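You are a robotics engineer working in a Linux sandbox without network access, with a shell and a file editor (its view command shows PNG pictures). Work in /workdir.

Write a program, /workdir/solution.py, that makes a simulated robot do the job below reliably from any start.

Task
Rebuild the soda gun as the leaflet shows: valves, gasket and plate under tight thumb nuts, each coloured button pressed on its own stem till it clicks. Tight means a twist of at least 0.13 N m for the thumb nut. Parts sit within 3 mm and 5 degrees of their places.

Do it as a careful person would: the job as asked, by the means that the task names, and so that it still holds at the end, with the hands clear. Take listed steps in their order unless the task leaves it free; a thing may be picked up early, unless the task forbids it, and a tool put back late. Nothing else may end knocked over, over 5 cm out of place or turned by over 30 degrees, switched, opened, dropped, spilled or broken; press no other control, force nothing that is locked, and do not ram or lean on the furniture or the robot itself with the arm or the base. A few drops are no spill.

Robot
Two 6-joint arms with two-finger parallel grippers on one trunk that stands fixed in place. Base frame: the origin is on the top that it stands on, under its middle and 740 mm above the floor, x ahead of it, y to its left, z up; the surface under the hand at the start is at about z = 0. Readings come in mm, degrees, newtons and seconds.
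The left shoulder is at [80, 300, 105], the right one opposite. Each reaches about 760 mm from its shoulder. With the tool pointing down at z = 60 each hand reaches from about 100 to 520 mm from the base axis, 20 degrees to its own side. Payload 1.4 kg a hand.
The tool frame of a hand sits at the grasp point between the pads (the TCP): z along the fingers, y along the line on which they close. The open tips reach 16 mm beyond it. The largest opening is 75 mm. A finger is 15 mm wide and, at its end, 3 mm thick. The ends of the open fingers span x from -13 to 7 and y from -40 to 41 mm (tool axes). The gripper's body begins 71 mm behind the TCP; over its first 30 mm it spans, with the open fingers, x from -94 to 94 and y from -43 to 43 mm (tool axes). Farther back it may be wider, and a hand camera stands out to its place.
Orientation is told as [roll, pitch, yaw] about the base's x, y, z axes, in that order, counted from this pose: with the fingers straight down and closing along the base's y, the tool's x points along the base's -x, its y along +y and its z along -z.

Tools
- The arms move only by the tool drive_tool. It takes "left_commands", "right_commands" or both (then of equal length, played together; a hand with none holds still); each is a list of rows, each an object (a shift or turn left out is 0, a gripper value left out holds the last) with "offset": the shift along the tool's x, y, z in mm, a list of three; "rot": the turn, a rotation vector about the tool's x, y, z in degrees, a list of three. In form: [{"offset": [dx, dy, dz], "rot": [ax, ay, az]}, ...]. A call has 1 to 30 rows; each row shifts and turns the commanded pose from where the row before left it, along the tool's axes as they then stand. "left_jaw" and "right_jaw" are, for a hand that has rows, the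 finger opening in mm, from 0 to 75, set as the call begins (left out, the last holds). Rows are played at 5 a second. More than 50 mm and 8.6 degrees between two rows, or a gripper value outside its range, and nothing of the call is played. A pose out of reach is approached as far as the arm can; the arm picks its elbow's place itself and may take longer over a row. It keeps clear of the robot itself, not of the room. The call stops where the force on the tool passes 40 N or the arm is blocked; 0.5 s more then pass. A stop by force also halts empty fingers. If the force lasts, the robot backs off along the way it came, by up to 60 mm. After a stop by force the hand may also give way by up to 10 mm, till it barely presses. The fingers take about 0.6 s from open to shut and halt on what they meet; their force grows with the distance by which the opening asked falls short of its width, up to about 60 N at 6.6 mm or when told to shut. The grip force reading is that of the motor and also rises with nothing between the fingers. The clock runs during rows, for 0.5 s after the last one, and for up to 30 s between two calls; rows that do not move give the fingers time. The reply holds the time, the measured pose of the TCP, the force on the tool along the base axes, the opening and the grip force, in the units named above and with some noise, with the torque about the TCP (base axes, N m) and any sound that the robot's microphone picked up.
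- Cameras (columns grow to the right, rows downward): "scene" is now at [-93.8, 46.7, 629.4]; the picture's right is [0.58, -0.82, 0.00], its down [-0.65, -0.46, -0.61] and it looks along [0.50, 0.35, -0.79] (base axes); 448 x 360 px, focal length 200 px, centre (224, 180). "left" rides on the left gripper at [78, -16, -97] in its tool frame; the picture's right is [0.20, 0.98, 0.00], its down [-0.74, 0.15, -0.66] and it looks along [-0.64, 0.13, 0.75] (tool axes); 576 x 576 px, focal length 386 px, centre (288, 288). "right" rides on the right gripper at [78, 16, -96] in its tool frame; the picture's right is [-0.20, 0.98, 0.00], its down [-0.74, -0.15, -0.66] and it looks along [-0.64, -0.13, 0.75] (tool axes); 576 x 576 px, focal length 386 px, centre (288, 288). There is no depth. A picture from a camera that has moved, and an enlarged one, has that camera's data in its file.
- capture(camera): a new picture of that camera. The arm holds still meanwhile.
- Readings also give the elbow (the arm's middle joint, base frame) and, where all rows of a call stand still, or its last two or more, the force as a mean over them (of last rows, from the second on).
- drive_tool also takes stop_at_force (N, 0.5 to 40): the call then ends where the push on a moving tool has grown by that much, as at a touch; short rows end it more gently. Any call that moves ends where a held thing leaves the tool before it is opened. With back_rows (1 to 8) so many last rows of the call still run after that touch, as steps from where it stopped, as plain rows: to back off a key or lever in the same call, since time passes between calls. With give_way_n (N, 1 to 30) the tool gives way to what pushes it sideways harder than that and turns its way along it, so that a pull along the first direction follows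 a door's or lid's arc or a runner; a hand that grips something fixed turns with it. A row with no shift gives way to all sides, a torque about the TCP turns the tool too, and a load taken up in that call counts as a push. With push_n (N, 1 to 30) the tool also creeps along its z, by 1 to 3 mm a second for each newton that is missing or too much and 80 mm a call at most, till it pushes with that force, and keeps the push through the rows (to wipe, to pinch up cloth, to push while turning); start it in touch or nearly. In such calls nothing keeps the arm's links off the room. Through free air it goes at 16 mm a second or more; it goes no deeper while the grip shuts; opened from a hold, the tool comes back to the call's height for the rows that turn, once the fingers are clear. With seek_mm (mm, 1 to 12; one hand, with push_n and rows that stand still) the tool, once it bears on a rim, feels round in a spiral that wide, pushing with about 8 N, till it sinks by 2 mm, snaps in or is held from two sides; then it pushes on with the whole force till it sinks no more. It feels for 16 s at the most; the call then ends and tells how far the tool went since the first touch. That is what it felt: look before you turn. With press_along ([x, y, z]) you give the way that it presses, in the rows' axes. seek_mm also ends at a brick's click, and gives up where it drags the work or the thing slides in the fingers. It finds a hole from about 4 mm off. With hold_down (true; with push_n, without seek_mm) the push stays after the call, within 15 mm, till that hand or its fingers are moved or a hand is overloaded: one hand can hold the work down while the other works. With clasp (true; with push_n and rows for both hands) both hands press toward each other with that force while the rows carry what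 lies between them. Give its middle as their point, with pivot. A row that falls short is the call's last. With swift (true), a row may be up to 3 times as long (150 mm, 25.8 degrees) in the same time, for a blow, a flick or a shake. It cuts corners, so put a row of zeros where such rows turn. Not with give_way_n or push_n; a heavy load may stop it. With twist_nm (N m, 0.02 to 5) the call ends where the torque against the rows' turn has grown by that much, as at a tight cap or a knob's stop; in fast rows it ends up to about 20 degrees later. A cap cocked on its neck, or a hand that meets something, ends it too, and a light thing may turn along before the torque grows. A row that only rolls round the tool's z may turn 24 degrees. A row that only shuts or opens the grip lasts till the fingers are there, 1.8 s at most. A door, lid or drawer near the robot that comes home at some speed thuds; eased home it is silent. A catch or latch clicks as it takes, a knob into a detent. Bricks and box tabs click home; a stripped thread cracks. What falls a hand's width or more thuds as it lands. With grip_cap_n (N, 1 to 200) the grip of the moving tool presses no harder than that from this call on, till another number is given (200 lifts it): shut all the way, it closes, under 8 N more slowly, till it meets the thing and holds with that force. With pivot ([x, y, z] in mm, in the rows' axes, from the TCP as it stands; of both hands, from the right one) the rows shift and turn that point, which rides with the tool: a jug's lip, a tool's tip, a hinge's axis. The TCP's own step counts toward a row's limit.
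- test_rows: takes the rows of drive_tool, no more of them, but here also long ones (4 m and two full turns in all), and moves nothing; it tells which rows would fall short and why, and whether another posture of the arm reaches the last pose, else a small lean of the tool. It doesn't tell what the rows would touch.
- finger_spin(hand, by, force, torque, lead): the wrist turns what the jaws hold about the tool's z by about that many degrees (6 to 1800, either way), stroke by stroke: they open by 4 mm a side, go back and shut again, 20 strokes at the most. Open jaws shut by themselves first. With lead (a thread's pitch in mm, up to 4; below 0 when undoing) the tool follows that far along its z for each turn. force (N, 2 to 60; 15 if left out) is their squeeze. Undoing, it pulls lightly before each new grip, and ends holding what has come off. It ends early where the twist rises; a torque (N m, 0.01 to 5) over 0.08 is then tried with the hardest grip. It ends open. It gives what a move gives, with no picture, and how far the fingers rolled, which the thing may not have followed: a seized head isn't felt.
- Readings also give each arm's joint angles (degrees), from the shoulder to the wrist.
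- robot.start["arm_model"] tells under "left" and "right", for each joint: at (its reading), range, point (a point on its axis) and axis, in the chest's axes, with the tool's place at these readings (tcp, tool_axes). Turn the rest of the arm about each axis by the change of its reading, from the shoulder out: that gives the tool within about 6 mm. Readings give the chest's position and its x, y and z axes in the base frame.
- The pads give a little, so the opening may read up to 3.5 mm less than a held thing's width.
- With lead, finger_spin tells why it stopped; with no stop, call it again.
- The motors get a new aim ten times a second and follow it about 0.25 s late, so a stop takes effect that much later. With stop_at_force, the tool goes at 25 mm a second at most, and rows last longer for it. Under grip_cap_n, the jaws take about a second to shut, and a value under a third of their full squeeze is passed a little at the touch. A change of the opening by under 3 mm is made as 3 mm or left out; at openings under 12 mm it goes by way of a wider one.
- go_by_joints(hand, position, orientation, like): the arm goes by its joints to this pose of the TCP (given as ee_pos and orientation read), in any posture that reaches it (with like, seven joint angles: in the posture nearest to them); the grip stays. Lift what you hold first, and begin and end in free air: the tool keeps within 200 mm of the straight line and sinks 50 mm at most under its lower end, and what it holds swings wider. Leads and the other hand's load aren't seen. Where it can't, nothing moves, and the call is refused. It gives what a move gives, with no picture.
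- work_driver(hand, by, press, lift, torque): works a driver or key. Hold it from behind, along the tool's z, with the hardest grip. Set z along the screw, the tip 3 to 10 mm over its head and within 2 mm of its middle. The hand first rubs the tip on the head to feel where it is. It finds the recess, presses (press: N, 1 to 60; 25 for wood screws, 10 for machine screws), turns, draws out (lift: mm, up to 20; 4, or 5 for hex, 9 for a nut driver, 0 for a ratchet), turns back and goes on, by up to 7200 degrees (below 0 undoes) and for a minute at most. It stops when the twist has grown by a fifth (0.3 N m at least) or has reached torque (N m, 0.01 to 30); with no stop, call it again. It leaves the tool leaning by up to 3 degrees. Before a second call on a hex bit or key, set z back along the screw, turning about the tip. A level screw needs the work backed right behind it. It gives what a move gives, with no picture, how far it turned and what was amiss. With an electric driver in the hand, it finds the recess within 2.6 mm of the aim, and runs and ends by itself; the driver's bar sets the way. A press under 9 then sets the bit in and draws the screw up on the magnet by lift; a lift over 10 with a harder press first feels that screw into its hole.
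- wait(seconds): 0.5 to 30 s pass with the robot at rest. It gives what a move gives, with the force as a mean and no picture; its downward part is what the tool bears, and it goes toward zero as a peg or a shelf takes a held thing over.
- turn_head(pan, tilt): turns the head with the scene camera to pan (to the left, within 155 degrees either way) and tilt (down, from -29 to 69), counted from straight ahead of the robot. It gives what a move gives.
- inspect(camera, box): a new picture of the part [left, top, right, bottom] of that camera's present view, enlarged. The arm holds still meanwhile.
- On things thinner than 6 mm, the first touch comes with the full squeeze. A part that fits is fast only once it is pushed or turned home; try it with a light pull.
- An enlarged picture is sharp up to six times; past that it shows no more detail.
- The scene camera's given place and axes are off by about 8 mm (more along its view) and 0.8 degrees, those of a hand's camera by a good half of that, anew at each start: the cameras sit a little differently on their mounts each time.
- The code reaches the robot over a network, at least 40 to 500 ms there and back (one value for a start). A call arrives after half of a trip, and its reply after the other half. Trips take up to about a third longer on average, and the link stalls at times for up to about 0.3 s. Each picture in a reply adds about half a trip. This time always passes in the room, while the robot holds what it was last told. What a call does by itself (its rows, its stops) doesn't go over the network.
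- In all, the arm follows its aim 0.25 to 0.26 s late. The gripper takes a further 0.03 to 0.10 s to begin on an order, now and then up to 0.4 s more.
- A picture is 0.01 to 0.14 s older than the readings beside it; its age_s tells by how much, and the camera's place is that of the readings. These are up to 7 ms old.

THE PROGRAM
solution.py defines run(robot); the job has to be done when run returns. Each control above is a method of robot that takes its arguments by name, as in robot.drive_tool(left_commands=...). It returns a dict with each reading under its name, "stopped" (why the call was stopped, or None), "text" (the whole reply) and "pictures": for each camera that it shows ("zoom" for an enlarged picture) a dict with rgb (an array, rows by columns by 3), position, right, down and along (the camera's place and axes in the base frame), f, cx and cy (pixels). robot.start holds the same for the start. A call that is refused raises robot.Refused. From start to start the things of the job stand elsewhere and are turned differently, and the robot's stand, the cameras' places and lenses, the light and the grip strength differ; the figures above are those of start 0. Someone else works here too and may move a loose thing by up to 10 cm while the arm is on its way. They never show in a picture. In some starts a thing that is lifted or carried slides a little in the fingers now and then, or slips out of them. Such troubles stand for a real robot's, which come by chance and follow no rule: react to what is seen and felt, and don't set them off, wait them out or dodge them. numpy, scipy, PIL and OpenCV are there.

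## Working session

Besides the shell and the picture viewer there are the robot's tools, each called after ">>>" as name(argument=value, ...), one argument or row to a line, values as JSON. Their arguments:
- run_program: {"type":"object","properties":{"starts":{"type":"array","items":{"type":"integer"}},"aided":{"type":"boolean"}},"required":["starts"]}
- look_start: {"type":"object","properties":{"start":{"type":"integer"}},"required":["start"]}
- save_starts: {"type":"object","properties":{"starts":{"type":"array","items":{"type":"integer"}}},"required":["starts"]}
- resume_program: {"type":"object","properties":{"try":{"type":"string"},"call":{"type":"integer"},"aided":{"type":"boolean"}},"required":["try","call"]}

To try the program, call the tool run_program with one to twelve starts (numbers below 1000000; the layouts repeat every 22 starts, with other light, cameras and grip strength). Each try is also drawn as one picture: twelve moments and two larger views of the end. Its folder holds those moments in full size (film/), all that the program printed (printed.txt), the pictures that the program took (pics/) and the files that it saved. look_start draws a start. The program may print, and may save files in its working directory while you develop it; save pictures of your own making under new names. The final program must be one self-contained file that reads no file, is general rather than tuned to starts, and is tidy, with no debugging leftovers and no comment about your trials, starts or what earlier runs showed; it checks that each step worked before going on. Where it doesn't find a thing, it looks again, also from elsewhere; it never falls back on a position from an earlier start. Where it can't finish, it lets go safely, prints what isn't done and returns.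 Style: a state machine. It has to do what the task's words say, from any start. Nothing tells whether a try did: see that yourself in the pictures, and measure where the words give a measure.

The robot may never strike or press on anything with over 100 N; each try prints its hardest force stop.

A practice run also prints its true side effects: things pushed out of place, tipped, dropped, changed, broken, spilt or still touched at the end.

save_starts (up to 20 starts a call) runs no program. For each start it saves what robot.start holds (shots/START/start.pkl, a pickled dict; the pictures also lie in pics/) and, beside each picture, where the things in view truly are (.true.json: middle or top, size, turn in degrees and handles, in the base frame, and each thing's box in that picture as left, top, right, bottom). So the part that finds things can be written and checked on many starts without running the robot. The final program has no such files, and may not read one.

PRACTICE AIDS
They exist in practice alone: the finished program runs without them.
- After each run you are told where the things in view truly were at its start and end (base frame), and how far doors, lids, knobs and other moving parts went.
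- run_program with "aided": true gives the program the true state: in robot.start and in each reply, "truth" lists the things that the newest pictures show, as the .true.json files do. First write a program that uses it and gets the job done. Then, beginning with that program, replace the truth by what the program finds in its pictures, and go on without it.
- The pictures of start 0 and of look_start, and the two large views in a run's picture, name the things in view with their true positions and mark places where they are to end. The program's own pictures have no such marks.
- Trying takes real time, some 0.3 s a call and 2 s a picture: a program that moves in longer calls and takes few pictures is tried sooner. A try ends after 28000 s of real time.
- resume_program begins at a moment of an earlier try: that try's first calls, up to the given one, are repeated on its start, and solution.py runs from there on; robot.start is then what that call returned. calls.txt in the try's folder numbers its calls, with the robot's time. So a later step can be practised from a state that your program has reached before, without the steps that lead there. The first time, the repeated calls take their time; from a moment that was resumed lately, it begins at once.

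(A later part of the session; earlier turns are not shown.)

```bash
cd /workdir; cat src/e_bench.py src/f_finder.py
```

```text
# ------------------------------------------------------------------------------------- bench

# Places to look over the table from: azimuth and radius from the arm's foot, height, and the
# hand's turn and pitch.
LOOKOUTS = [(0, 290, 145, 0, 0), (-25, 290, 135, 0, 0), (-55, 280, 135, 0, 0),
            (-70, 200, 135, 0, 0), (-40, 160, 135, 0, 0), (0, 150, 135, -90, 0),
            (0, 150, 135, 0, 0), (0, 150, 135, 90, 0), (45, 160, 135, 0, 0),
            (75, 220, 135, 0, 0), (60, 320, 135, 0, 0), (45, 270, 135, 0, 0),
            (20, 270, 135, 0, 0), (22, 370, 135, 0, 0), (44, 400, 135, 0, -10),
            (27, 450, 140, 0, -12), (8, 400, 135, 0, -10), (-14, 400, 135, 0, -10),
            (-34, 400, 135, 0, -10), (-15, 370, 135, -80, 0), (15, 370, 135, -90, 0),
            (-8, 370, 135, 90, 0), (-5, 320, 215, 0, -20)]
HOME = (0, 190, 150, 0, 0)

# The gun in its cradle, from the table under the middle of its bores. Its head points along y.
CRADLE = loft((-100, 40, 0, 3), (140, 40, 0, 3))
GUN_BODY = loft((-92, 30, 25, 66), (92, 30, 25, 66))
GUN_HEAD = loft((92, 27, 25, 64), (126, 21.5, 35, 64), (136, 13, 38, 64))
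GUN_FITTINGS = [loft((-92, 27, 25, 64), (-108, 17, 30, 60)),
                loft((-108, 11, 38, 60), (-145, 11, 0, 58), (-160, 11, 0, 40)),
                loft((-167, 8, 0, 6), (-157, 18, 0, 6), (-141, 18, 0, 6), (-131, 8, 0, 6)),
                box((-35, 35), (54, 71), (0, 55)), box((-35, 35), (-71, -54), (0, 55)),
                box((-2.5, 2.5), (73.5, 78.5), (66, 86)), box((-2.5, 2.5), (-78.5, -73.5), (66, 86))]
# The room that is left to the things of the neighbouring workplace, in the same frame.
NEIGHBOURS = [box((-135, -45), (-700, -288), (0, 88)), box((-45, 62), (-700, -288), (0, 45)),
              box((-45, 400), (-700, -338), (0, 60))]
# What the gasket or the plate lies on at first, from the table under its middle.
REST = [box((-30, 30), (55, 65), (0, 12)), box((-30, 30), (-65, -55), (0, 12)),
        box((-6, 6), (-55, 55), (0, 12))]
HOLDER = box((-37.5, 37.5), (-82.5, 82.5), (0, 18))
ARM_BASE = [box((-100, 36), (-100, 100), (0, 10)),
            np.array([42 * heading(angle) + z * UP for angle in range(0, 360, 30) for z in (0, 100)])]

# The leaflet's steps: kind, shape and place of each part, the heights of its foot where it comes
# to rest and where it first meets the gun, and what it meets there.
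BUTTON_BORES = {"white": 3, "yellow": 2, "green": 1, "brown": 0, "purple": 7, "orange": 6, "blue": 5, "red": 4}
LEAFLET = ([("valve", SPOOL, bore, 46.3, 66, BORE) for bore in BORES]
           + [("gasket", GASKET, 0, 66, 86, None), ("plate", PLATE, 0, 68.5, 86, None)]
           + [("thumb nut", NUT, stud, 77.3, 86, STUD) for stud in STUDS]
           + [(f"{colour} button", BUTTON, BORES[k], 76.5, 83.4, STEM) for colour, k in BUTTON_BORES.items()])
NUT_TRAVEL = 4.9


class Bench:
    """What stands on the table, as far as the hand camera has seen it."""

    def __init__(self, hand):
        self.hand, self.arm = hand, hand.arm
        cover = np.r_[BORES, STUDS]
        self.gun = Panel("gun", BORES, 5.3, 66.0, 0.06)
        self.holder = Panel("holder", hole_grid(40, 42), 5.8, 18.0, 0.15)
        self.covers = {sheet: Panel(sheet.name, cover, 4.0, 12 + sheet.height, 0.15)
                       for sheet in (GASKET, PLATE)}
        self.parts, self.seats, self.fixtures, self.ledges = [], [], [], []
        self.table_colour = None

    def lookout(self, azimuth, radius, height, spin, pitch):
        point = self.arm.foot + heading(azimuth) * radius + UP * height
        return self.arm.within_reach(tool_pose(point, azimuth + spin, pitch))

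    def facing(self, point, yaw, pitch):
        """A pose from which the point is seen a little beyond the fingertips."""
        pose = tool_pose(point, yaw, pitch)
        return self.arm.within_reach(shifted(pose, -pose[:3, :3] @ [22, -5, 66]))

    def calibrate(self):
        """Looks over the table and calibrates the arm. Returns the pictures."""
        hand, views, sightings, tips = self.hand, [], [], {-1: [], 1: []}
        panels = [self.gun, *self.covers.values()]

        def look_from(pose):
            wanted = [side for side in tips if len(tips[side]) < 2]
            self.travel(pose, left_jaw=75 if wanted else 4)
            view = hand.look()
            views.append(view)
            for panel in panels:
                pairs = panel.discover([view])
                if pairs:
                    panel.pose = pose_from(pairs)
                    sightings.append(panel.sighting(view, pairs))
            for side in wanted:
                place = fingertip_place(side, hand.opening)
                points = carried(view.tool, place + [[8, 0, 8], [-8, 0, -12]])
                if bluer(*sample(cv2.blur(view.rgb, (5, 5)), view.pixels(points))):
                    zoom = hand.look(carried(hand.pose, place), 40)
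                    pixel = fingertip(zoom, side)
                    if pixel is not None:
                        tips[side].append((place, zoom.sights(pixel)))

        for place in LOOKOUTS:
            look_from(self.lookout(*place))
        if self.gun.pose is None:
            raise Trouble("the gun is not to be seen")
        middle = self.gun.pose[:3, 3]
        for spin, pitch in ((-100, 0), (-55, 12), (0, -28), (0, 0), (55, 12), (100, -10)):
            look_from(self.facing(middle, self.arm.azimuth(middle) + spin, pitch))
        for _ in range(2):
            calibrate(self.arm, sightings, tips[-1] + tips[1])
            for view in views:
                view.place(self.arm)
            sightings = [panel.sighting(view, panel.recognise(view))
                         for view, panel in itertools.product(views, panels)
                         if panel.pose is not None and len(panel.recognise(view)) >= 3]
        pairs = self.holder.discover(views, 5, 0.04)
        self.holder.pose = pose_from(pairs) if pairs else None
        return views

    def at_gun(self, points):
        """Points that are told from the table under the gun's middle."""
        return carried(self.gun.footing, points)

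    def bare(self, view, points):
        """For points of the table: whether the picture shows the bare table there."""
        colours = sample(cv2.blur(view.rgb, (3, 3)), view.pixels(points))
        like_table = length(tint(colours) - tint(self.table_colour)) < 0.11
        return like_table & (colours[..., 2] > 30) & view.inside(view.pixels(points))

    def furnish(self, views):
        """Sets up the obstacles, the sheets and the seats."""
        colours = np.concatenate([view.rgb[:300:8, ::8].reshape(-1, 3) for view in views])
        warmth = tint(colours)[:, 0]
        self.table_colour = np.median(colours[warmth < np.percentile(warmth, 40)], axis=0)
        self.ledges = [Solid(self.at_gun(corners)) for corners in (CRADLE, GUN_BODY, GUN_HEAD)]
        self.fixtures = [Solid(self.at_gun(corners)) for corners in GUN_FITTINGS + NEIGHBOURS]
        self.fixtures += [Solid(self.arm.foot + corners) for corners in ARM_BASE]
        self.fixtures.append(self.leaflet(views))
        if self.holder.pose is not None:
            self.ledges.append(Solid(carried(self.holder.footing, HOLDER)))
        for sheet, panel in self.covers.items():
            if panel.pose is not None:
                self.parts.append(Part(sheet, shifted(panel.pose, -UP * sheet.height)))
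                self.fixtures += [Solid(carried(panel.footing, corners)) for corners in REST]
        self.seats = [Seat(kind, shape, self.gun.footing @ frame(None, place + UP * rest), rim - rest, mark)
                      for kind, shape, place, rest, rim, mark in LEAFLET]

    def leaflet(self, views):
        """The leaning leaflet behind the gun: it stands where no picture shows the bare table."""
        ahead, aside = np.arange(140, 230, 2.0), np.arange(-60, 360, 4.0)
        points = self.at_gun(box(ahead, aside, [0]))
        bare = np.any([self.bare(view, points) & (view.scale(points) > 1.1) for view in views], axis=0)
        bare = ndimage.binary_opening(bare.reshape(len(ahead), -1), np.ones((2, 2)))
        end = aside[np.argmax(np.cumsum(0.25 - bare[ahead > 190].mean(axis=0)))] + 6
        rows = bare[:, (aside < end - 15) & (aside > end - 300)].mean(axis=1)
        foot = ahead[np.argmax(np.cumsum(rows - 0.12))] - 4
        return Solid(self.at_gun(np.r_[box((foot, foot + 200), (-750, end), [0]),
                                       box([foot + 193], (-750, end), [265])]))

    def supports(self):
        """The things with a flat top that a part can rest on."""
        return self.ledges + [part.solid for part in self.parts if part.shape not in ROUND]

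    def solids(self, without=None):
        return self.fixtures + self.ledges + [part.solid for part in self.parts if part is not without]

    def sockets(self):
        """A part for each free hole, stem and stud that one could stand in or on."""
        stage = next(seat.shape for seat in self.seats if not seat.done)
        parts = [Part(stage, seat.pose) for seat in self.seats if seat.shape is stage and not seat.done]
        if self.holder.pose is not None and stage is SPOOL:
            parts += [Part(SPOOL, frame(None, hole - 12.5 * UP))
                      for hole in carried(self.holder.pose, self.holder.holes)]
        return parts

    def fitted(self, part):
        return any(seat.done and seat.bears(part) for seat in self.seats)

    def parts_for(self, seat):
        """The parts that can go on a seat, the most promising first."""
        parts = [part for part in self.parts if part.kind == seat.kind and not any(
            other.bears(part) for other in self.seats if other is not seat and other.kind == seat.kind)]
        return sorted(parts, key=lambda part: (not seat.bears(part), part.attempts, part.tilt > 20, -part.score))

    def admit(self, part):
        """Enters a part in the list, in place of whatever was thought to be there."""
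        def same(other):
            if part.shape in ROUND and other.shape in ROUND:
                return length(other.middle - part.middle) < 9.5 and not self.fitted(other)
            return other.shape is part.shape

        self.parts = [other for other in self.parts if not same(other)] + [part]

    def forget(self, part):
        self.parts = [other for other in self.parts if other is not part]

    def room(self, pose, opening, solids, load=None):
        """How much more than it needs the hand has around it, with the points of what it holds."""
        points, margins = hand_points(round(opening))
        if load is not None:
            points, margins = np.r_[points, load], np.r_[margins, np.full(len(load), 1.0)]
        points = carried(pose, points)
        return min(clearance(solids, points, margins), (points[:, 2] - margins).min() + 0.5)

    def route(self, start, goal, load=None, height=130):
        """The joint angles on the way up, across and down, high enough to clear everything."""
        hand, arm, solids = self.hand, self.arm, self.solids()

        def raised(pose, level):
            rise, outward = max(level - pose[2, 3], 0), heading(arm.azimuth(pose[:3, 3]))
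            cramped = 165 - (pose[:3, 3] - arm.foot) @ outward
            shift = UP * rise + outward * np.clip(cramped, 0, 2 * max(pose[2, 3] + rise - 80, 0))
            return arm.within_reach(shifted(pose, shift * (rise > 0)))

        def climb(pose, level):
            count = int(np.ceil(max(level - pose[2, 3], 0) / 25))
            return [hand.joints_for(raised(pose, z)) for z in np.linspace(pose[2, 3], level, count + 1)]

        for level in np.arange(height, 300, 15):
            up, down = climb(start, level), climb(goal, level)[::-1]
            count = int(np.ceil(np.abs(up[-1] - down[0]).max() / 5))
            across = [raised(arm.true_pose(joints, 0), level)
                      for joints in np.linspace(up[-1], down[0], count + 1)[1:-1]]
            if all(self.room(pose, hand.opening, solids, load) > 9 for pose in across):
                return up[1:] + [hand.joints_for(pose) for pose in across] + down
        raise Trouble("there is no way to a place")

    def travel(self, goal, load=None, **options):
        self.hand.fly(self.route(self.hand.pose, goal, load), **options)


# ------------------------------------------------------------------------------------ finder

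UPRIGHT = [(0, 0)]
ANY_WAY = UPRIGHT + [(90, yaw) for yaw in range(0, 360, 10)] + [(180, 0)]


def by_score(parts):
    return sorted(filter(None, parts), key=lambda part: -part.score)


def is_new(part, known):
    return not any(other.shape in ROUND and length(other.middle - part.middle) < 8 for other in known)


class Finder:
    """Finds the parts in one picture."""

    def __init__(self, bench, view):
        self.bench, self.view, self.supports = bench, view, bench.supports()
        self.solids = self.supports + bench.fixtures
        self.edges = Edges(view, self.solids)

    def spots(self, known):
        """The pixels at which something small stands out that is none of the known parts."""
        busyness = self.edges.busyness()
        while busyness.max() > 0.13:
            pixel = np.array(np.unravel_index(busyness.argmax(), busyness.shape))[::-1]
            cv2.circle(busyness, pixel.tolist(), int(self.view.focal / 24), 0, -1)
            if not any(self.covers(part, pixel) for part in known() if part.shape in ROUND):
                yield pixel

    def shows(self, part):
        """Whether the picture shows the place of a part well enough to tell if it is there."""
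        pixels = self.view.pixels(part.axis)
        return (self.view.inside(pixels, 6).all() and sample(self.edges.free, pixels).min() > 0.9
                and self.view.scale(part.middle) > 1.1
                and in_sight(self.solids, self.view.eye, part.axis + UP).mean() > 0.4)

    def covers(self, part, pixel):
        reach = (part.shape.radius + 3) * self.view.scale(part.middle)
        return length(self.view.pixels(part.axis) - pixel).min() < reach

    def is_level(self, point, level):
        """Whether that level is the one that things rest on at the point."""
        under = point[None] * [1, 1, 0] + UP * (level - 0.5)
        return ((level == 0 or clearance(self.supports, under, enough=1) < 0)
                and clearance(self.solids, under + 1.5 * UP, enough=1) > 0)

    def best(self, pixel, level, shape, ways):
        """The part of that shape that fits best near the pixel, if it can rest there."""
        found = []
        for tilt, yaw in ways:
            height = shape.radius if tilt == 90 else shape.height / 2
            pose = shape.resting(self.view.on_level(pixel, level + height), level, tilt, yaw)
            found.append(Part(shape, *self.edges.search(shape, pose, 9)))
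        part = by_score(found)[0]
        return part if self.is_level(part.middle, level) else None

    def candidates(self, pixel, shapes, ways, levels=None):
        """The parts that may be at a pixel, the likeliest first."""
        found = []
        for level in levels or {0, *(round(solid.high[2], 1) for solid in self.supports)}:
            point = self.view.on_level(pixel, level + 9)
            if (length(point - self.bench.arm.foot) < 640 and self.view.scale(point) > 1.1
                    and any(self.is_level(self.view.on_level(pixel, level + h), level) for h in (5, 14, 23))
                    and in_sight(self.solids, self.view.eye, point)[0]):
                found += [self.best(pixel, level, shape, ways) for shape in shapes]
        return by_score(found)

    def sheets(self, sheet):
        """Where a sheet may lie, flat or aslant, as told by the pattern of its holes."""
        view = self.view
        for level in (3, 16, 40, 66, 88):
            pairs = replace(self.bench.covers[sheet], top=level).discover([view])
            if pairs:
                holes, middles = (np.array(points) for points in zip(*pairs))
                sights = np.ascontiguousarray(view.sights(view.pixels(middles))[:, :2])
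                _, swing, shift = cv2.solvePnP(holes, sights, np.eye(3), None, flags=cv2.SOLVEPNP_IPPE)
                top = view.camera @ frame(cv2.Rodrigues(swing)[0], shift[:, 0])
                if top[2, 2] > 0.5 and -3 < top[2, 3] < 110:
                    yield Part(sheet, top @ frame(None, -UP * sheet.height))

    def measure(self, part, reach=9):
        """The part as a close picture shows it, near its place and resting about as it did."""
        if part.shape not in ROUND:
            pose, score = Edges(self.view).locate(part.shape, [part.pose], reach, [3, 3, 1, 1, 1, 3])
            red, green, _ = np.median(sample(self.view.rgb, self.view.pixels(carried(
                pose, box((-5, 5), (-28, 0, 28), [part.shape.height])))), axis=0)
            return replace(part, pose=pose, score=score * ((red > 1.6 * green) == (part.shape is GASKET)))
        swings = range(-24, 25, 6) if part.lying else [0]
        poses = [turned(part.pose, UP * swing, part.middle) for swing in swings]
        if part.tilt > 45:
            poses += [part.shape.flipped(pose) for pose in poses]
        pose, score = self.edges.locate(part.shape, poses, reach, [3, 3, 0.1, 0.1, 0.1, 5])
        part = replace(part, pose=pose, score=score)
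        colour = self.colour(part)
        return part if colour is None else replace(part, colour=colour)

    def colour(self, part):
        """A button's colour beside that of the table, or None if too little of it is seen."""
        if part.shape is not BUTTON:
            return None
        skin = replace(BUTTON, circles=[(7.5, 6.3), (7.5, 8.4), (7.5, 10.5), (5.9, 14)], sides=[])
        pixels = self.edges.outline(skin, part.pose)[1]
        pixels = pixels[self.view.inside(pixels) & (sample(self.edges.free, pixels) > 0.9)]
        if len(pixels) < 10:
            return None
        coarse = self.view.rgb[::4, ::4]
        table = coarse[length(tint(coarse) - tint(self.bench.table_colour)) < 0.08]
        table = np.median(table, axis=0) if len(table) > 100 else self.bench.table_colour
        share = np.log((np.median(sample(self.view.rgb, pixels), axis=0) + 12) / (table + 12))
        return np.r_[-np.diff(share), share.max()]


def rated(part, finders):
    """The part with the score and the colour that all the pictures give it, or None if unseen."""
    finders = [finder for finder in finders if finder.shows(part)]
    if not finders:
        return None
    poses, scores = zip(*(finder.edges.search(part.shape, part.pose, 2.0) for finder in finders))
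    colours = [finder.colour(replace(part, pose=pose)) for finder, pose in zip(finders, poses)]
    colours = [colour for colour in colours if colour is not None]
    middle = np.average([pose[:3, 3] for pose in poses], axis=0, weights=np.square(scores) + 1e-6)
    return replace(part, pose=frame(part.pose[:3, :3], middle),
                   score=(sum(scores) + 0.3) / (len(scores) + 0.5),
                   colour=np.median(colours, axis=0) if colours else None)


class Scout:
    """Keeps the bench's list of parts up to date, and measures what the hand works on."""

    def __init__(self, bench):
        self.bench, self.hand, self.arm = bench, bench.hand, bench.arm
        self.phantoms = []
        self.sheet_shifts = {}

    def take_stock(self, views):
        """Lists the round parts that stand upright in these pictures."""
        bench, finders = self.bench, [Finder(self.bench, view) for view in views]

        def admit(guesses):
            for part in by_score(rated(guess, finders) for guess in guesses):
                others = [other for other in bench.parts
                          if other.shape in ROUND and length(other.middle - part.middle) < 13]
                if part.score > 0.64 and all(other.score < part.score - 0.1 for other in others):
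                    bench.parts = [other for other in bench.parts if other not in others] + [part]

        admit(part for part in bench.sockets() if part.middle[2] < 30)
        for finder in finders:
            for pixel in finder.spots(lambda: [part for part in bench.parts if part.score > 0.8]):
                admit(part for part in finder.candidates(pixel, ROUND, UPRIGHT, [0, 3])[:2] if part.score > 0.62)

    def sight_gun(self):
        """Measures the gun from the two postures in which the sheets are laid on and hide it."""
        gun = self.bench.gun.pose
        for side in (-90, 90):
            self.bench.travel(tool_pose(gun[:3, 3] + 42 * UP, bearing(gun[:3, 0]) + side), left_jaw=70)
            pose, score = Edges(self.hand.look(gun[:3, 3], 130)).locate(
                Pattern(BORE), [gun], 4, [2, 2, 1, 0.2, 0.2, 0.5])
            self.sheet_shifts[side] = pose @ inverse(gun) if score > 0.6 else frame()

    def close_look(self, part):
        return Finder(self.bench, self.hand.look(part.middle, part.shape.frame_width))

    def confirm(self, part, reach=9):
        """Looks closely at a part and notes where it is. Returns it, or None if it isn't seen."""
        seen = self.close_look(part).measure(part, reach)
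        if seen.score < 0.6:
            return None
        self.bench.forget(part)
        self.bench.admit(seen)
        return seen

    def identify(self, guess):
        """Looks closely at what may be a part, and notes what it is. Returns the part or None."""
        finder, guesses = self.close_look(guess), [guess]
        if guess.shape in ROUND:
            guesses += finder.candidates(finder.view.pixels(guess.middle), ROUND, ANY_WAY)[:3]
        sockets = [part for part in self.bench.sockets() if length(part.middle - guess.middle) < 20]
        part = by_score([finder.measure(part) for part in guesses]
                        + [finder.measure(part, 2) for part in sockets])[0]
        if part.score < 0.75 or self.bench.fitted(part):
            self.phantoms.append(guess)
            return None
        self.bench.admit(part)
        return part

    def glance(self, point):
        """Makes sure that nothing unknown stands near a point where the fingers are to go."""
        finder = Finder(self.bench, self.hand.look())
        for pixel in finder.spots(lambda: self.bench.parts + self.phantoms):
            if length(finder.view.on_level(pixel, 10) - point) < 70:
                for guess in finder.candidates(pixel, ROUND, UPRIGHT, [0, 3])[:1]:
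                    if guess.score > 0.7 and is_new(guess, self.bench.parts + self.phantoms):
                        self.identify(guess)

    def scan(self, seat, least, known):
        """Looks closely at each thing in view that may be the seat's part, till that is found."""
        bench, shape, finder = self.bench, seat.shape, Finder(self.bench, self.hand.look())
        guesses = [Part(shape, part.pose, finder.edges.search(shape, part.pose, 2)[1])
                   for part in bench.sockets() if finder.shows(part)]
        if shape in ROUND:
            for pixel in finder.spots(known):
                guesses += finder.candidates(pixel, [shape], ANY_WAY)[:1]
        else:
            guesses += finder.sheets(shape)
        for guess in by_score(guesses):
            if guess.score > least and is_new(guess, known()):
                self.identify(guess)
                if bench.parts_for(seat):
                    return True
        return False

    def search(self, seat, point, tour):
        """Seeks the part for a seat, first around the point. Later tours doubt what is known."""
        bench, azimuth = self.bench, self.arm.azimuth(point)
        before = list(bench.parts) if tour else []
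        self.phantoms = []

        def known():
            return self.phantoms + [part for part in bench.parts if part not in before or bench.fitted(part)]

        radius = np.clip(length((point - self.arm.foot)[:2]), 150, 440)
        nearby = [(azimuth, radius, 135, spin, 0) for spin in (0, -85, 85)]
        afar = sorted(LOOKOUTS, key=lambda place: length(self.arm.foot + heading(place[0]) * place[1] - point))
        for azimuth, radius, height, spin, pitch in nearby + afar:
            spin = np.clip(spin + 25 * tour * (-1) ** tour, -105, 105)
            bench.travel(bench.lookout(azimuth, radius, height, spin, pitch), left_jaw=4)
            if self.scan(seat, 0.55 - 0.08 * tour, known):
                return True
        return False

    def gauge(self, part, hold):
        """The pose that the held part has in the tool's frame, or None if it isn't seen there."""
        shape = part.shape
        view = self.hand.look(carried(self.hand.pose @ hold, UP * shape.height / 2), shape.frame_width)
        edges, axes, pose = Edges(view), view.tool[:3, :3], view.tool @ hold
        spread = [2, 0.3, 2, 0.5, 5, 0.1] if shape in ROUND else [2, 1, 2, 1, 4, 1]
        swings = [turned(pose, axes[:, 1] * swing, carried(pose, UP * shape.grip.height))
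                  for swing in (0, -6, 6, -12, 12, -20, 20, -30, 30, -42, 42)]
        pose, score = max((edges.locate(shape, poses, reach, spread, axes)
                           for poses, reach in (([pose], 3), (swings, 9))), key=lambda found: found[1])
        return inverse(view.tool) @ pose if score > 0.5 else None

    def rim(self, seat, held):
        """The pose at which the held part meets the gun, as seen from the hand's posture."""
        if seat.mark is None:
            side = 90 if self.hand.pose[:3, 1] @ seat.pose[:3, 0] < 0 else -90
            return self.sheet_shifts[side] @ seat.rim
        edges = Edges(self.hand.look(seat.rim[:3, 3], 45), [held.solid])
        pose, score = edges.locate(seat.mark, [seat.rim], 2.5, [2, 2, 0.1, 0.1, 0.1, 0.1])
        return pose if score > 0.6 else seat.rim

    def seated(self, seat):
        """The part that a close picture shows on a seat, or None."""
        part = Part(seat.shape, seat.pose)
        finder = self.close_look(part)
        if seat.shape in ROUND:
            poses = [seat.pose] + [shifted(seat.pose, -UP * NUT_TRAVEL)] * (seat.shape is NUT)
            part = Part(seat.shape, *finder.edges.locate(seat.shape, poses, 1.5, [0.5, 0.5, 2, 1, 1, 0.1]))
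        else:
            part = finder.measure(part, 2)
        return part if part.score > 0.6 and seat.bears(part) else None
```

```bash
cd /workdir; cat src/g_planner.py src/h_job.py
```

```text
# ----------------------------------------------------------------------------------- planner

LOOK_BACK = 45.0
HOVER = 14.0


def cheapest(options, *tests):
    """The least cost and its option. Each test adds to the cost, and is made only if it matters."""
    heap = [(cost, k, 0, option) for k, (cost, option) in enumerate(options)]
    heapq.heapify(heap)
    while heap:
        cost, k, stage, option = heapq.heappop(heap)
        if stage == len(tests):
            return cost, option
        cost += tests[stage](option)
        if cost < np.inf:
            heapq.heappush(heap, (cost, k, stage + 1, option))
    return np.inf, None


def squeezed(part, tool):
    """The pose that a part takes in the tool's frame when the jaws shut on it."""
    hold = inverse(tool) @ part.pose
    point, axis = carried(hold, UP * part.shape.grip.height), hold[:3, 2]
    swing = np.degrees(np.cross(axis, unit(axis * [1, 0, 1])))
    return shifted(turned(hold, swing, point), point * [0, -1, 0])


def lean_of(hold):
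    """By how much a held part leans when the fingers point straight down."""
    return -bearing([-hold[2, 2], hold[0, 2]])


def holding(hold, foot, yaw, tilt=0.0):
    """The tool's pose at which the held part has its foot there, with that tilt."""
    pose = tool_pose(foot, yaw, wrapped(tilt - lean_of(hold)))
    return shifted(pose, -pose[:3, :3] @ hold[:3, 3])


@dataclass(eq=False)
class Grasp:
    """A way to take a part. The hand comes and goes upright, or slanted along its fingers.

    The yaw counts from the way that the part points, unless it is round and stands.
    """
    part: Part
    yaw: float
    pitch: float
    roll: float
    aside: float
    slanted: bool
    opening: float

    @cached_property
    def pose(self):
        part = self.part
        if part.shape not in ROUND:
            pose = part.pose @ tool_pose([0, self.aside, -2], self.yaw, self.pitch) @ frame(None, -16 * UP)
            floor = 0.0
        else:
            yaw = self.yaw + part.lying * bearing(part.pose[:3, 2])
            pose = (tool_pose(carried(part.pose, UP * part.shape.grip.height), yaw, self.pitch)
                    @ frame(turn([self.roll, 0, 0])) @ frame(None, [-self.aside, 0, -8]))
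            floor = part.solid.low[2] + 2.4
        tips = carried(pose, np.concatenate(hand_pieces(self.opening)[4:]))[:, 2].min()
        return shifted(pose, UP * max(floor - tips, 0))

    @cached_property
    def hold(self):
        return squeezed(self.part, self.pose)

    def back(self, distance):
        return shifted(self.pose, distance * (-self.pose[:3, 2] if self.slanted else UP))


class Planner:
    """Chooses how to take a part and how to put it down."""

    def __init__(self, bench):
        self.bench, self.hand, self.arm = bench, bench.hand, bench.arm
        self.chance = np.random.default_rng(0)
        self.refusals = 0

    def awkwardness(self, pose):
        """The cost of an arm's posture."""
        joints = self.arm.joints_for(pose)
        leeway = -np.inf if joints is None else self.arm.leeway(joints)
        return max(10 - leeway, 0) / 4 + max(45 - joints[2], 0) / 8 if leeway > -10 else np.inf

    def tightness(self, poses, opening, solids):
        """The cost of passing near things on the way out from the first pose."""
        least = 3.0
        for pose in poses:
            least = min(least, self.bench.room(pose, opening, solids)
                        - min(length((pose - poses[0])[:3, 3]) / 15, 4))
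            if least < 0:
                return np.inf
        return 2 * (3 - least)

    def refusal(self, above, pose):
        """No cost if the robot lets the hand go to the first pose and on to the second one."""
        try:
            path = self.bench.route(self.hand.pose, above) + self.hand.straight(above, pose, 15)
        except Trouble:
            return np.inf
        self.refusals = 0 if self.hand.allows(path) else self.refusals + 1
        if self.refusals and self.refusals % 20 == 0:
            raise Trouble("the robot refuses all ways from here")
        return np.inf if self.refusals else 0

    def putting(self, shape, hold, places, solids, confirm=False):
        """The cost and the tool's pose for putting a part on the best of these places.

        A place is a cost, an upright pose for the part's foot, and the part's tilt.
        """
        def above(pose, height=34):
            return shifted(pose, UP * height)

        options = []
        for cost, place, tilt in places:
            azimuth = self.arm.azimuth(place[:3, 3])
            spins = (range(-135, 136, 15) if shape in ROUND
                     else wrapped(bearing(place[:3, 0]) + np.array([-90, 90]) - azimuth))
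            options += [(cost + abs(spin) / 60, holding(hold, place[:3, 3], azimuth + spin, tilt))
                        for spin in spins if abs(wrapped(tilt - lean_of(hold))) < 75]
        tests = [self.awkwardness, lambda pose: self.awkwardness(above(pose)),
                 lambda pose: self.tightness([above(pose, 4), above(pose)],
                                             shape.grip.width + 8, solids)]
        if confirm:
            tests.append(lambda pose: self.refusal(above(pose), pose))
        return cheapest(options, *tests)

    def spare_places(self, part, solids):
        """Places for a part that has to be taken anew on its way: a sheet's rest, or free table."""
        if part.shape not in ROUND:
            panel = self.bench.covers[part.shape]
            return [(8, part.pose if panel.pose is None else shifted(panel.footing, 12 * UP), 0)]
        points = [self.arm.foot + radius * heading(azimuth)
                  for radius in range(170, 420, 30) for azimuth in range(-70, 71, 7)]
        rooms = [clearance(solids, point + np.outer([8, 30], UP), enough=60) for point in points]
        best = np.argsort(-np.array(rooms) + 8 * self.chance.random(len(points)))[:4]
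        ways = [(8, 0, 0)] + [(cost, side * tilt, part.shape.radius) for side in (-1, 1)
                              for cost, tilt in ((20, 90), (22, 105)) if part.tilt > tilt - 45]
        return [(cost, frame(None, points[k] + UP * height), tilt) for k in best for cost, tilt, height in ways]

    def grasps(self, part, whim):
        """All ways to take a part, each with its cost. A whim makes for other choices."""
        azimuth = self.arm.azimuth(part.middle)
        if part.shape not in ROUND:
            facing, ways = bearing(part.pose[:3, 0]), [(-90, 90), range(-24, 25, 8), [0], (0, -14, 14, -28, 28)]
        elif part.lying:
            facing, ways = bearing(part.pose[:3, 2]), [(0, 180), range(-44, 45, 4), [0], (0, 3)]
        else:
            facing, ways = 0, [azimuth + np.arange(-135, 136, 15), range(-40, 41, 8), (0, -10, 10, -20, 20), (0, 3)]
        whims = {yaw: whim * self.chance.random() for yaw in ways[0]}
        for yaw, pitch, roll, aside, slanted, play in itertools.product(*ways, (False, True), (12, 7)):
            if pitch or roll or not slanted:
                cost = (abs(wrapped(facing + yaw - azimuth)) / 60 + abs(pitch) / 10 + abs(roll) / 4
                        + abs(aside) / 2 + slanted / 2 + (12 - play) / 4 + whims[yaw])
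                yield cost, Grasp(part, yaw, pitch, roll, aside, slanted, part.shape.grip.width + play)

    def taking(self, part, seat, whim=0.0):
        """The best grasp for bringing a part to its seat, or else nearer to that."""
        others = self.bench.solids(without=part)
        places, known = [(0, seat.pose, 0)] + self.spare_places(part, others), {}

        def blindness(grasp):
            eye = (grasp.back(LOOK_BACK) @ self.arm.mount)[:3, 3]
            share = in_sight(others, eye, part.axis + UP).mean()
            return 4 * (1 - share) if share > 0.4 else np.inf

        def way_out(grasp):
            poses = [grasp.back(distance) for distance in (part.shape.grip.overhang, 15, 30, LOOK_BACK)]
            poses += [shifted(poses[-1], UP * rise) for rise in (25, 50) if poses[-1][2, 3] + rise < 130]
            load = carried(grasp.hold, part.shape.corners())
            if grasp.slanted and any(clearance(others, carried(grasp.back(distance), load)) < 0.5
                                     for distance in (4, 15, 30)):
                return np.inf
            return self.tightness(poses, grasp.opening, others + [part.solid] * (part.shape in ROUND))

        def onward(grasp):
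            key = round(lean_of(grasp.hold)), *grasp.hold[:3, 3].round()
            if key not in known:
                known[key] = self.putting(part.shape, grasp.hold, places, others)[0]
            return known[key]

        grasp = cheapest(self.grasps(part, whim), lambda grasp: self.awkwardness(grasp.pose),
                         lambda grasp: self.awkwardness(grasp.back(LOOK_BACK)), blindness, way_out, onward,
                         lambda grasp: self.refusal(grasp.back(LOOK_BACK), grasp.pose))[1]
        if grasp is None:
            raise Trouble(f"there is no way to take the {part.kind}")
        return grasp


# --------------------------------------------------------------------------------------- job

class Job:
    """The state machine. Each state is a method that does one step and returns the next state."""

    SETBACKS = 14
    TOURS = 3
    # Where to aim beside the measured place, along the hand's x and y, each time a part has not gone in.
    OFFSETS = [(0, 0), (0, 0), (1.5, 0), (-1.5, 0), (0, 1.5), (0, -1.5), (3, 0), (-3, 0)]
    STROKES = 30
    TIGHT_NM = 0.3

    def __init__(self, robot):
        self.robot = robot
        self.hand = Hand(robot)
        self.bench = Bench(self.hand)
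        self.planner, self.scout = Planner(self.bench), Scout(self.bench)
        self.seat = self.part = self.grasp = self.hold = self.goal = self.way_out = None
        self.last_place = None
        self.setbacks = self.tours = self.misses = 0

    def run(self, state):
        while state is not None:
            try:
                state = state()
            except (Trouble, self.robot.Refused) as trouble:
                state = self.setback(trouble)

    @property
    def held(self):
        """The part where the hand now holds it."""
        return replace(self.part, pose=self.hand.pose @ self.hold)

    @property
    def load(self):
        """The corners of the held part in the tool's frame, or None."""
        return None if self.hold is None else carried(self.hold, self.part.shape.corners())

    # States that find the work.

    def survey(self):
        """Calibrates the arm, and finds the gun and the parts."""
        views = self.bench.calibrate()
        self.bench.furnish(views)
        self.scout.take_stock(views)
        self.scout.sight_gun()
        return self.choose

    def choose(self):
        """Takes up the leaflet's first step that is not done, and picks a part for it."""
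        seat = next((seat for seat in self.bench.seats if not seat.done), None)
        if seat is None:
            return self.finish
        if seat is not self.seat:
            self.seat, self.setbacks, self.tours = seat, 0, 0
            self.last_place = seat.pose[:3, 3] if self.last_place is None else self.last_place
        parts = self.bench.parts_for(seat)
        if not parts:
            return self.search
        self.part = parts[0]
        return self.check if seat.bears(self.part) else self.approach

    def search(self):
        """Looks for a part that is not where it was, or has not been seen yet."""
        if self.scout.search(self.seat, self.last_place, self.tours):
            return self.choose
        self.tours += 1
        if self.tours < self.TOURS:
            return self.search
        print(f"No {self.seat.kind} is to be found.")
        return self.finish

    # States that fetch a part.

    def approach(self):
        """Chooses a grasp and goes to where the part is seen from just short of it."""
        self.part.attempts += 1
        self.grasp = self.planner.taking(self.part, self.seat, whim=1.5 * self.setbacks)
        self.bench.travel(self.grasp.back(LOOK_BACK), left_jaw=self.grasp.opening)
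        return self.aim

    def aim(self):
        """Looks whether the part is still there, and whether the grasp still suits it."""
        planned = self.grasp
        self.scout.glance(self.part.middle)
        seen = self.scout.confirm(self.part)
        if seen is None:
            self.lose(self.part)
            raise Trouble(f"the {self.seat.kind} is not where it was")
        self.part, self.grasp = seen, replace(planned, part=seen)
        change = inverse(planned.pose) @ self.grasp.pose
        room = self.bench.room(self.grasp.back(seen.shape.grip.overhang), planned.opening,
                               self.bench.solids(without=seen))
        if (seen.kind != self.seat.kind or room < -0.7 or length(change[:3, 3]) > 10
                or length(turn_of(change[:3, :3])) > 10 or abs(seen.tilt - planned.part.tilt) > 10):
            raise Trouble(f"the {self.seat.kind} calls for another grasp")
        return self.take

    def take(self):
        """Goes down, grips the part and lifts it."""
        hand, grasp, grip = self.hand, self.grasp, self.part.shape.grip
        self.way_out = grasp.back(LOOK_BACK)
        hand.reach(grasp.back(10), within=1.0)
        hand.reach(grasp.pose, within=0.7)
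        hand.grip(grip.width, grip.force)
        self.hold, self.misses = squeezed(self.part, hand.pose), 0
        self.bench.forget(self.part)
        hand.move(self.way_out, step=8)
        self.way_out = None
        return self.carry

    def carry(self):
        """Brings the part over its seat, if it can go on as it is held."""
        self.goal = self.planner.putting(self.part.shape, self.hold, [(0, self.seat.pose, 0)],
                                         self.bench.solids(), confirm=True)[1]
        if self.goal is None or self.misses >= len(self.OFFSETS):
            return self.put_aside
        self.hover(self.seat.depth + HOVER)
        return self.gauge

    def gauge(self):
        """Measures how the part sits in the fingers."""
        hold = self.scout.gauge(self.part, self.hold)
        if hold is None:
            return self.put_aside
        slid = abs(wrapped(lean_of(hold) - lean_of(self.hold))) > 6 or length((hold - self.hold)[:3, 3]) > 5
        self.hold = hold
        return self.carry if slid else self.insert

    def put_aside(self):
        """Sets the part down, so that it can be taken anew."""
        hand, solids = self.hand, self.bench.solids()
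        places = self.planner.spare_places(self.held, solids)
        self.goal = self.planner.putting(self.part.shape, self.hold, places, solids, confirm=True)[1]
        if self.goal is None:
            raise Trouble(f"there is no place to put the {self.seat.kind} down")
        self.hover(30)
        hand.reach(shifted(self.goal, 8 * UP))
        hand.nudge(-12 * UP, step=2)
        self.last_place, self.tours = self.held.middle, 0
        self.let_go()
        self.setbacks += 1
        return self.search if self.setbacks < self.SETBACKS else self.finish

    # States that fit a part.

    def insert(self):
        """Lines the part up with its seat and lowers it, feeling whether it goes in."""
        hand, seat = self.hand, self.seat
        rim = self.scout.rim(seat, self.held)
        goal = seat.shape.nearest(self.held.pose, rim) @ inverse(self.hold)
        goal = shifted(goal, turn(UP * (bearing(goal[:3, 1]) - 90)) @ [*self.OFFSETS[self.misses], 0])
        self.way_out, hand.clicked = shifted(goal, HOVER * UP), False
        hand.reach(shifted(goal, 3 * UP), within=0.3)
        for way, sunk in ((17, 3.5), (seat.depth - 3, seat.depth - 5.5)):
            hand.nudge(-UP * way, step=2)
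            if (goal - hand.pose)[2, 3] < sunk and not (seat.shape is BUTTON and hand.clicked):
                self.misses += 1
                raise Trouble(f"the {seat.kind} has not gone in")
        if seat.shape is BUTTON:
            return self.press
        self.let_go()
        self.bench.admit(replace(self.part, pose=seat.pose))
        return self.check

    def press(self):
        """Presses the held button on its stem till it clicks."""
        hand = self.hand
        while not hand.clicked and hand.overdrive < 50 and hand.nudge(-5 * UP, step=2):
            pass
        clicked = hand.clicked
        self.let_go()
        self.bench.admit(replace(self.part, pose=self.seat.pose))
        if not clicked:
            raise Trouble(f"the {self.seat.kind} has not clicked")
        self.seat.fast = True
        return self.check

    def check(self):
        """Looks whether the part sits on its seat, if need be from other sides."""
        bench, seat = self.bench, self.seat
        place = seat.pose[:3, 3]
        self.part = bench.parts_for(seat)[0]
        for spin in (None, 0, -70, 70):
            if spin is not None:
                bench.travel(tool_pose(place * [1, 1, 0] + 125 * UP, bench.arm.azimuth(place) + spin), left_jaw=60)
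            seen = self.scout.seated(seat)
            if seen is not None:
                break
        else:
            self.lose(self.part)
            raise Trouble(f"the {seat.kind} is not on its seat")
        bench.admit(replace(self.part, pose=seen.pose))
        if seat.shape in (NUT, BUTTON) and not seat.fast:
            return self.regrip
        seat.done = True
        print(f"The {seat.kind} is in place.")
        return self.choose

    def regrip(self):
        """Takes a nut or a button that sits loose on its seat from straight above."""
        hand, seat, grip = self.hand, self.seat, self.seat.shape.grip
        place = seat.pose[:3, 3]
        pose = tool_pose(place + UP * (grip.height + (2.5 if seat.shape is NUT else 8)),
                         self.bench.arm.azimuth(place) + (85 if seat.shape is NUT else 0))
        self.goal, self.way_out = pose, shifted(pose, 30 * UP)
        self.bench.travel(self.way_out, left_jaw=grip.width + 10)
        hand.reach(pose)
        if seat.shape is NUT:
            return self.tighten
        hand.grip(grip.width, grip.force)
        return self.press

    def tighten(self):
        """Screws the nut down stroke by stroke, till it bears the twist asked for."""
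        hand, start = self.hand, self.goal

        def stroke(angle):
            return shifted(turned(start, -UP * angle, start[:3, 3]), -4 * UP)

        def twist():
            return abs(hand.reply["left_wrist_torque"][2])

        for _ in range(self.STROKES):
            hand.grip(NUT.grip.width, 200)
            if not hand.move(stroke(170), twist_nm=0.25):
                for _ in range(7):
                    aim = hand.aim
                    hand.play([hand.joints_for(turned(aim, -4 * UP, aim[:3, 3]))] * 4)
                    self.seat.fast = twist() >= self.TIGHT_NM
                    if self.seat.fast:
                        hand.play([hand.joints] * 2)
                        self.let_go()
                        return self.check
            hand.release(NUT.grip.width + 10)
            hand.move(start)
            hand.settle(start, within=1.0)
        raise Trouble("the thumb nut does not get tight")

    # States that deal with trouble, and the end.

    def setback(self, trouble):
        print(f"Setback: {trouble}.")
        self.setbacks += 1
        if isinstance(trouble, Slip):
            self.hold, self.last_place, self.tours = None, self.hand.pose[:3, 3], 0
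        return self.recover if self.setbacks < self.SETBACKS else self.finish

    def recover(self):
        """Backs the hand away from what it worked on, and goes on from how things now stand."""
        hand, way_out, self.way_out = self.hand, self.way_out, None
        if way_out is not None:
            hand.ease()
            if self.hold is None:
                hand.release(self.seat.shape.grip.width + 8)
            hand.move(way_out, step=8)
        elif self.setbacks > 2:
            self.bench.travel(self.bench.lookout(*HOME), self.load)
        if not self.bench.seats:
            return self.survey
        return self.choose if self.hold is None else self.carry

    def finish(self):
        """Puts down what the hand may hold, takes the hand clear and tells what is left to do."""
        steps = [self.recover] if self.hold is None else [self.recover, self.put_aside]
        for step in steps + [lambda: self.bench.travel(self.bench.lookout(*HOME), left_jaw=40)]:
            with suppress(Trouble, self.robot.Refused):
                step()
        left = [seat.kind for seat in self.bench.seats if not seat.done] if self.bench.seats else ["everything"]
        print("Not done: " + ", ".join(left) + "." if left else "The soda gun is rebuilt.")

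    # Moves that several states share.

    def hover(self, height):
        """Carries the part to that height over the goal."""
        self.bench.travel(shifted(self.goal, UP * height), self.load)

    def let_go(self):
        self.hand.ease()
        self.hand.release(self.part.shape.grip.width + 8)
        self.hold = self.way_out = None
        self.hand.nudge(30 * UP, step=10, rest=1)

    def lose(self, part):
        self.last_place, self.tours = part.middle, 0
        self.bench.forget(self.part)


def run(robot):
    job = Job(robot)
    job.run(job.survey)
```

```bash
cd /workdir; cat dev/harness.py dev/lib.py dev/v.py dev/tr.py dev/l.py; ls; ls runs 2>/dev/null | tail -30
```

```text
# ---- dev harness
import pickle, time, os, json
np.set_printoptions(precision=1,suppress=True,linewidth=220)
T0=time.time();LIMIT=6000;TRACE=[None];LOG=[];VIEWS=[];NCALL=[0];TRUTH=[[]];NOTES=[]
class Spy:
    def __init__(s,robot): s.r=robot; s.start=robot.start; s.Refused=robot.Refused
    def __getattr__(s,name):
        f=getattr(s.r,name)
        def call(**k):
            if NCALL[0]>2400 or time.time()-T0>LIMIT: raise SystemError('watchdog')
            try: r=f(**k)
            finally: NCALL[0]+=1
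            if 'truth' in r: TRUTH[0]=r['truth']
            LOG.append((NCALL[0],name,{a:(len(b) if a.endswith('commands') else b) for a,b in k.items()},{a:b for a,b in r.items() if a not in('pictures','truth')}))
            if name!='test_rows' and extra(r): NOTES.append('!%d %s'%(NCALL[0],' | '.join(extra(r))[:110]))
            return r
        return call
_look=Hand.look
def _spylook(self,*a,**k):
    v=_look(self,*a,**k); v.call=NCALL[0]; v.truth=TRUTH[0]; v.items=[]
    VIEWS.append({k:x for k,x in v.__dict__.items() if k not in('rgb',)}); return v
Hand.look=_spylook
_fit=Edges.fit
def _spyfit(self,shape,pose,*a,**k):
    p,s=_fit(self,shape,pose,*a,**k); self.view.items.append((getattr(shape,'name','bores'),p,s)); return p,s
Edges.fit=_spyfit
def extra(r): return [l for l in r['text'].split('\n') if l.startswith(('stopped','heard')) or 'out of reach' in l or 'left the tool' in l]
def wrap(cls,name,tell):
    f=getattr(cls,name)
    def g(self,*a,**k):
        r=f(self,*a,**k); NOTES.append(tell(self,r,*a)); return r
    setattr(cls,name,g)
def last(): 
    it=VIEWS[-1]['items']; return '%.2f'%max(i[2] for i in it) if it else '-'
def margin(p):
    if p.colour is None: return ''
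    g=sorted(colour_gap(p.colour,n) for n in COLOURS); return ' col %.0f/%.0f'%(g[0],g[1]-g[0])
wrap(Scout,'confirm',lambda s,r,p,*a:'confirm@%d %s %s'%(NCALL[0],last(),'NONE at %s'%p.middle if r is None else '%s %s t%.0f%s'%(r.middle.round(),(r.middle-p.middle),r.tilt,margin(r))))
wrap(Scout,'identify',lambda s,r,g:'ident@%d %s %.2f->%s %s'%(NCALL[0],g.middle.round(),g.score,last(),'-' if r is None else '%s t%.0f'%(r.kind,r.tilt)))
wrap(Scout,'gauge',lambda s,r,p,h:'gauge@%d %s %s'%(NCALL[0],last(),'NONE' if r is None else '%s lean %.1f->%.1f'%((r-h)[:3,3],lean_of(h),lean_of(r))))
wrap(Scout,'rim',lambda s,r,seat,h:'rim@%d %s %s'%(NCALL[0],last(),(r-seat.rim)[:3,3]))
wrap(Scout,'seated',lambda s,r,seat:'seated@%d %s %s'%(NCALL[0],last(),'NONE' if r is None else '%s t%.1f'%((r.pose-seat.pose)[:3,3],r.tilt)))
wrap(Planner,'taking',lambda s,g,p,seat:'grasp y%.0f p%d r%d a%d%s o%d'%(wrapped(bearing(g.pose[:3,1])-90-s.arm.azimuth(p.middle)),g.pitch,g.roll,g.aside,' sl'*g.slanted,g.opening))
_ease=Hand.ease
def _spyease(self):
    if JOB and JOB[0].hold is not None: NOTES.append('down %s od %.0f F%s'%((JOB[0].held.pose-JOB[0].seat.pose)[:3,3],self.overdrive,self.reply['left_ft_force']))
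    _ease(self)
Hand.ease=_spyease
JOB=[]
_print=print
def print(*a,**k):
    if 'in place' not in str(a[0]): _print(*a,flush=True)
class _P(pickle.Pickler):
    def persistent_id(s,o):
        if isinstance(o,Spy): return 'robot'
        if isinstance(o,(Shape,Pattern)) and any(o is x for x in globals().values()): return 'g:'+[k for k,x in globals().items() if x is o][0]
        if isinstance(o,type) and globals().get(o.__name__) is o and o.__module__==Hand.__module__: return 'g:'+o.__name__
class _U(pickle.Unpickler):
    def persistent_load(s,k): return s.robot if k=='robot' else globals()[k[2:]]
def save(job,state):
    job.hand.reply={k:v for k,v in job.hand.reply.items() if k!='pictures'}
    with open('ck%d.pkl'%NCALL[0],'wb') as f: _P(f).dump((job,state))
def light(start):
    s=dict(start); s['pictures']={'left':start['pictures']['left']}; return s
def resume(robot,path,call):
    u=_U(open('/workdir/runs/%s/ck%d.pkl'%(path,call),'rb'));u.robot=Spy(robot);u.robot.start=pickle.load(open('/workdir/runs/'+path+'/data.pkl','rb'))['start'];NCALL[0]=call
    return u.load()
def drive(job,state):
    JOB[:]=[job];line=[];t0=time.time()
    def flush():
        if line: open('trace.txt','a').write('  '+' '.join(line)+'\n'); line.clear()
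    try:
        while state is not None:
            name=state.__name__
            if name in('choose','carry','search','recover'): save(job,name)
            if name in('choose','search','recover'): flush()
            line.append('%s:%d'%(name.upper(),NCALL[0]))
            try: state=state()
            except (Trouble,job.robot.Refused) as e:
                line+=['[%s]'%n for n in NOTES]+['** %s'%e];NOTES.clear();flush();state=job.setback(e)
            line+=['[%s]'%n for n in NOTES];NOTES.clear()
            if name=='survey': line.append('\n  '+'; '.join('%s %s %.2f%s'%(p.kind,p.middle.round(),p.score,margin(p)) for p in job.bench.parts)+' shifts %s'%[(m@job.bench.gun.pose-job.bench.gun.pose)[:3,3] for m in job.scout.sheet_shifts.values()]+' gun %s'%job.bench.gun.pose[:2,3])
    finally:
        line+=['[%s]'%n for n in NOTES];flush();print('calls',NCALL[0],'real %.0f cpu %.0f'%(time.time()-t0,time.process_time()))
        pickle.dump(dict(start=light(job.robot.start),values=job.hand.arm.values,log=LOG,views=VIEWS),open('data.pkl','wb'))
def run(robot):
    if 'arm_model' in robot.start: job=Job(Spy(robot)); return drive(job,job.survey)
    path,call=open('/workdir/dev/resume.txt').read().split()[:2]
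    job,state=resume(robot,path,int(call)); drive(job,getattr(job,state))
import glob,pickle,sys,os,warnings,time,json
os.chdir('/workdir')
for _f in sorted(glob.glob('/workdir/src/[a-y]_*.py'))+['/workdir/dev/harness.py']: exec(compile(open(_f).read(),_f,'exec'))
np.set_printoptions(precision=2,suppress=True,linewidth=200)
from mont import mont
class Fake:
    start=None
    class Refused(Exception): pass
    def test_rows(s,**k): return {'text':'every row is in reach'}
def ck(path,call): return resume(Fake(),path,call)[0]
class Run:
    def __init__(s,name):
        s.name=name; s.D=pickle.load(open('/workdir/runs/'+name+'/data.pkl','rb'))
        s.files=[f for f in sorted(glob.glob('/workdir/runs/'+name+'/pics/*.png'),key=lambda f:int(f.split('/')[-1].split('_')[0])) if not f.split('/')[-1].startswith('000_')]
        s.calls=[v['call'] for v in s.D['views']]
        s.arm=Arm(s.D['start']); s.arm.set_errors(s.D['values'])
    def view(s,call):
        i=s.calls.index(call); v=View.__new__(View); v.__dict__.update(s.D['views'][i]); v.items=list(v.items)
        v.rgb=cv2.imread(s.files[i])[...,::-1].copy(); v.place(s.arm); return v
SH={x.name:x for x in (SPOOL,BUTTON,NUT,BORE,HOLE,STEM,STUD,GASKET,PLATE)}; SH['bores']=Pattern(BORE)
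def draw(v,items,size=576):
    k=size/v.rgb.shape[1]; im=cv2.resize(v.rgb[...,::-1],None,fx=k,fy=k,interpolation=cv2.INTER_CUBIC)
    for (name,p,s),c in zip(items,[(0,255,0),(0,0,255),(255,0,255),(255,255,0)]*9):
        pts,_=SH[name].edges(p,v.eye,0.8)
        for q in (v.pixels(pts)+0.5)*k-0.5: cv2.circle(im,np.clip(q,-1e4,1e4).round().astype(int).tolist(),0 if size<450 else 1,c,-1)
    return im
import sys; sys.path.insert(0,'/workdir/dev')
from lib import *
# v.py size cols RUN:call,call ...
size,cols=int(sys.argv[1]),int(sys.argv[2]); ims=[];labs=[]
for a in sys.argv[3:]:
    name,calls=a.split(':'); R=Run(name)
    for c in calls.split(','):
        v=R.view(int(c.rstrip('n'))); it=[] if c.endswith('n') else sorted(v.items,key=lambda i:-i[2])[:1]
        ims.append(draw(v,it,size)); labs.append('%s %s'%(c,' '.join('%s %.2f'%(i[0],i[2]) for i in it)))
        tcp=v.tool[:3,3]
        print(name,c,'tcp',tcp.round(),[(t['name'],t['centre'],t['tilt']) for t in v.truth if length(np.array(t['centre'])-tcp)<32 and t['name'] not in('soda gun',)])
cv2.imwrite('/workdir/out/a.png',mont(ims,cols,None,labs))
import sys; sys.path.insert(0,'/workdir/dev')
from lib import *
D=pickle.load(open('/workdir/runs/'+sys.argv[1]+'/data.pkl','rb'));K=set(eval(sys.argv[2]))
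np.set_printoptions(precision=1)
class R: start=D['start']
h=Hand(R); h.arm.set_errors(D['values'])
for n,name,k,r in D['log']:
    if 'left_ee_pos' in r:
        if n+3<min(K): continue
        if n>max(K): break
        h.update(read_pose(r))
    if n in K:
        x=[l for l in r['text'].split('\n') if not l.startswith(('left_','right_','time','chest','head','left joints allow','stops so far'))]
        if 'left_ee_pos' in r: print(n,k.get('left_commands'),{a:b for a,b in k.items() if a!='left_commands'} or '',h.pose[:3,3],'J',h.joints,'F',r['left_ft_force'],'o',r['left_opening'],' | '.join(x)[:int(sys.argv[3]) if len(sys.argv)>3 else 200])
        else: print(n,name,' | '.join(x)[:int(sys.argv[3]) if len(sys.argv)>3 else 200] if name=='test_rows' else '')
import pickle,sys
import numpy as np
D=pickle.load(open('/workdir/runs/'+sys.argv[1]+'/data.pkl','rb'));K=set(eval(sys.argv[2]))
for n,name,k,r in D['log']:
    if n in K:
        x=[l for l in r['text'].split('\n') if not l.startswith(('left_','right_','time','chest','head','left joints allow','stops so far'))]
        print(n,name,k,r.get('time'),r.get('left_ee_pos'),'J',r.get('left_joint angles'),'F',r.get('left_ft_force'),r.get('left_wrist_torque'),r.get('left_opening'),' | '.join(x)[:int(sys.argv[3]) if len(sys.argv)>3 else 300])
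dev
out
pics
runs
shots
solution.py
src
start0
012_start9
013_start17
013_start18
013_start19
014_start17
015_start17
016_start17
017_start0
018_start0
019_start0
020_start0
021_start0
022_start0
023_start0
023_start1
024_start1
024_start10
024_start14
024_start17
024_start2
024_start3
024_start4
024_start5
024_start6
024_start7
024_start8
024_start9
025_start6
026_start6
027_start6
```

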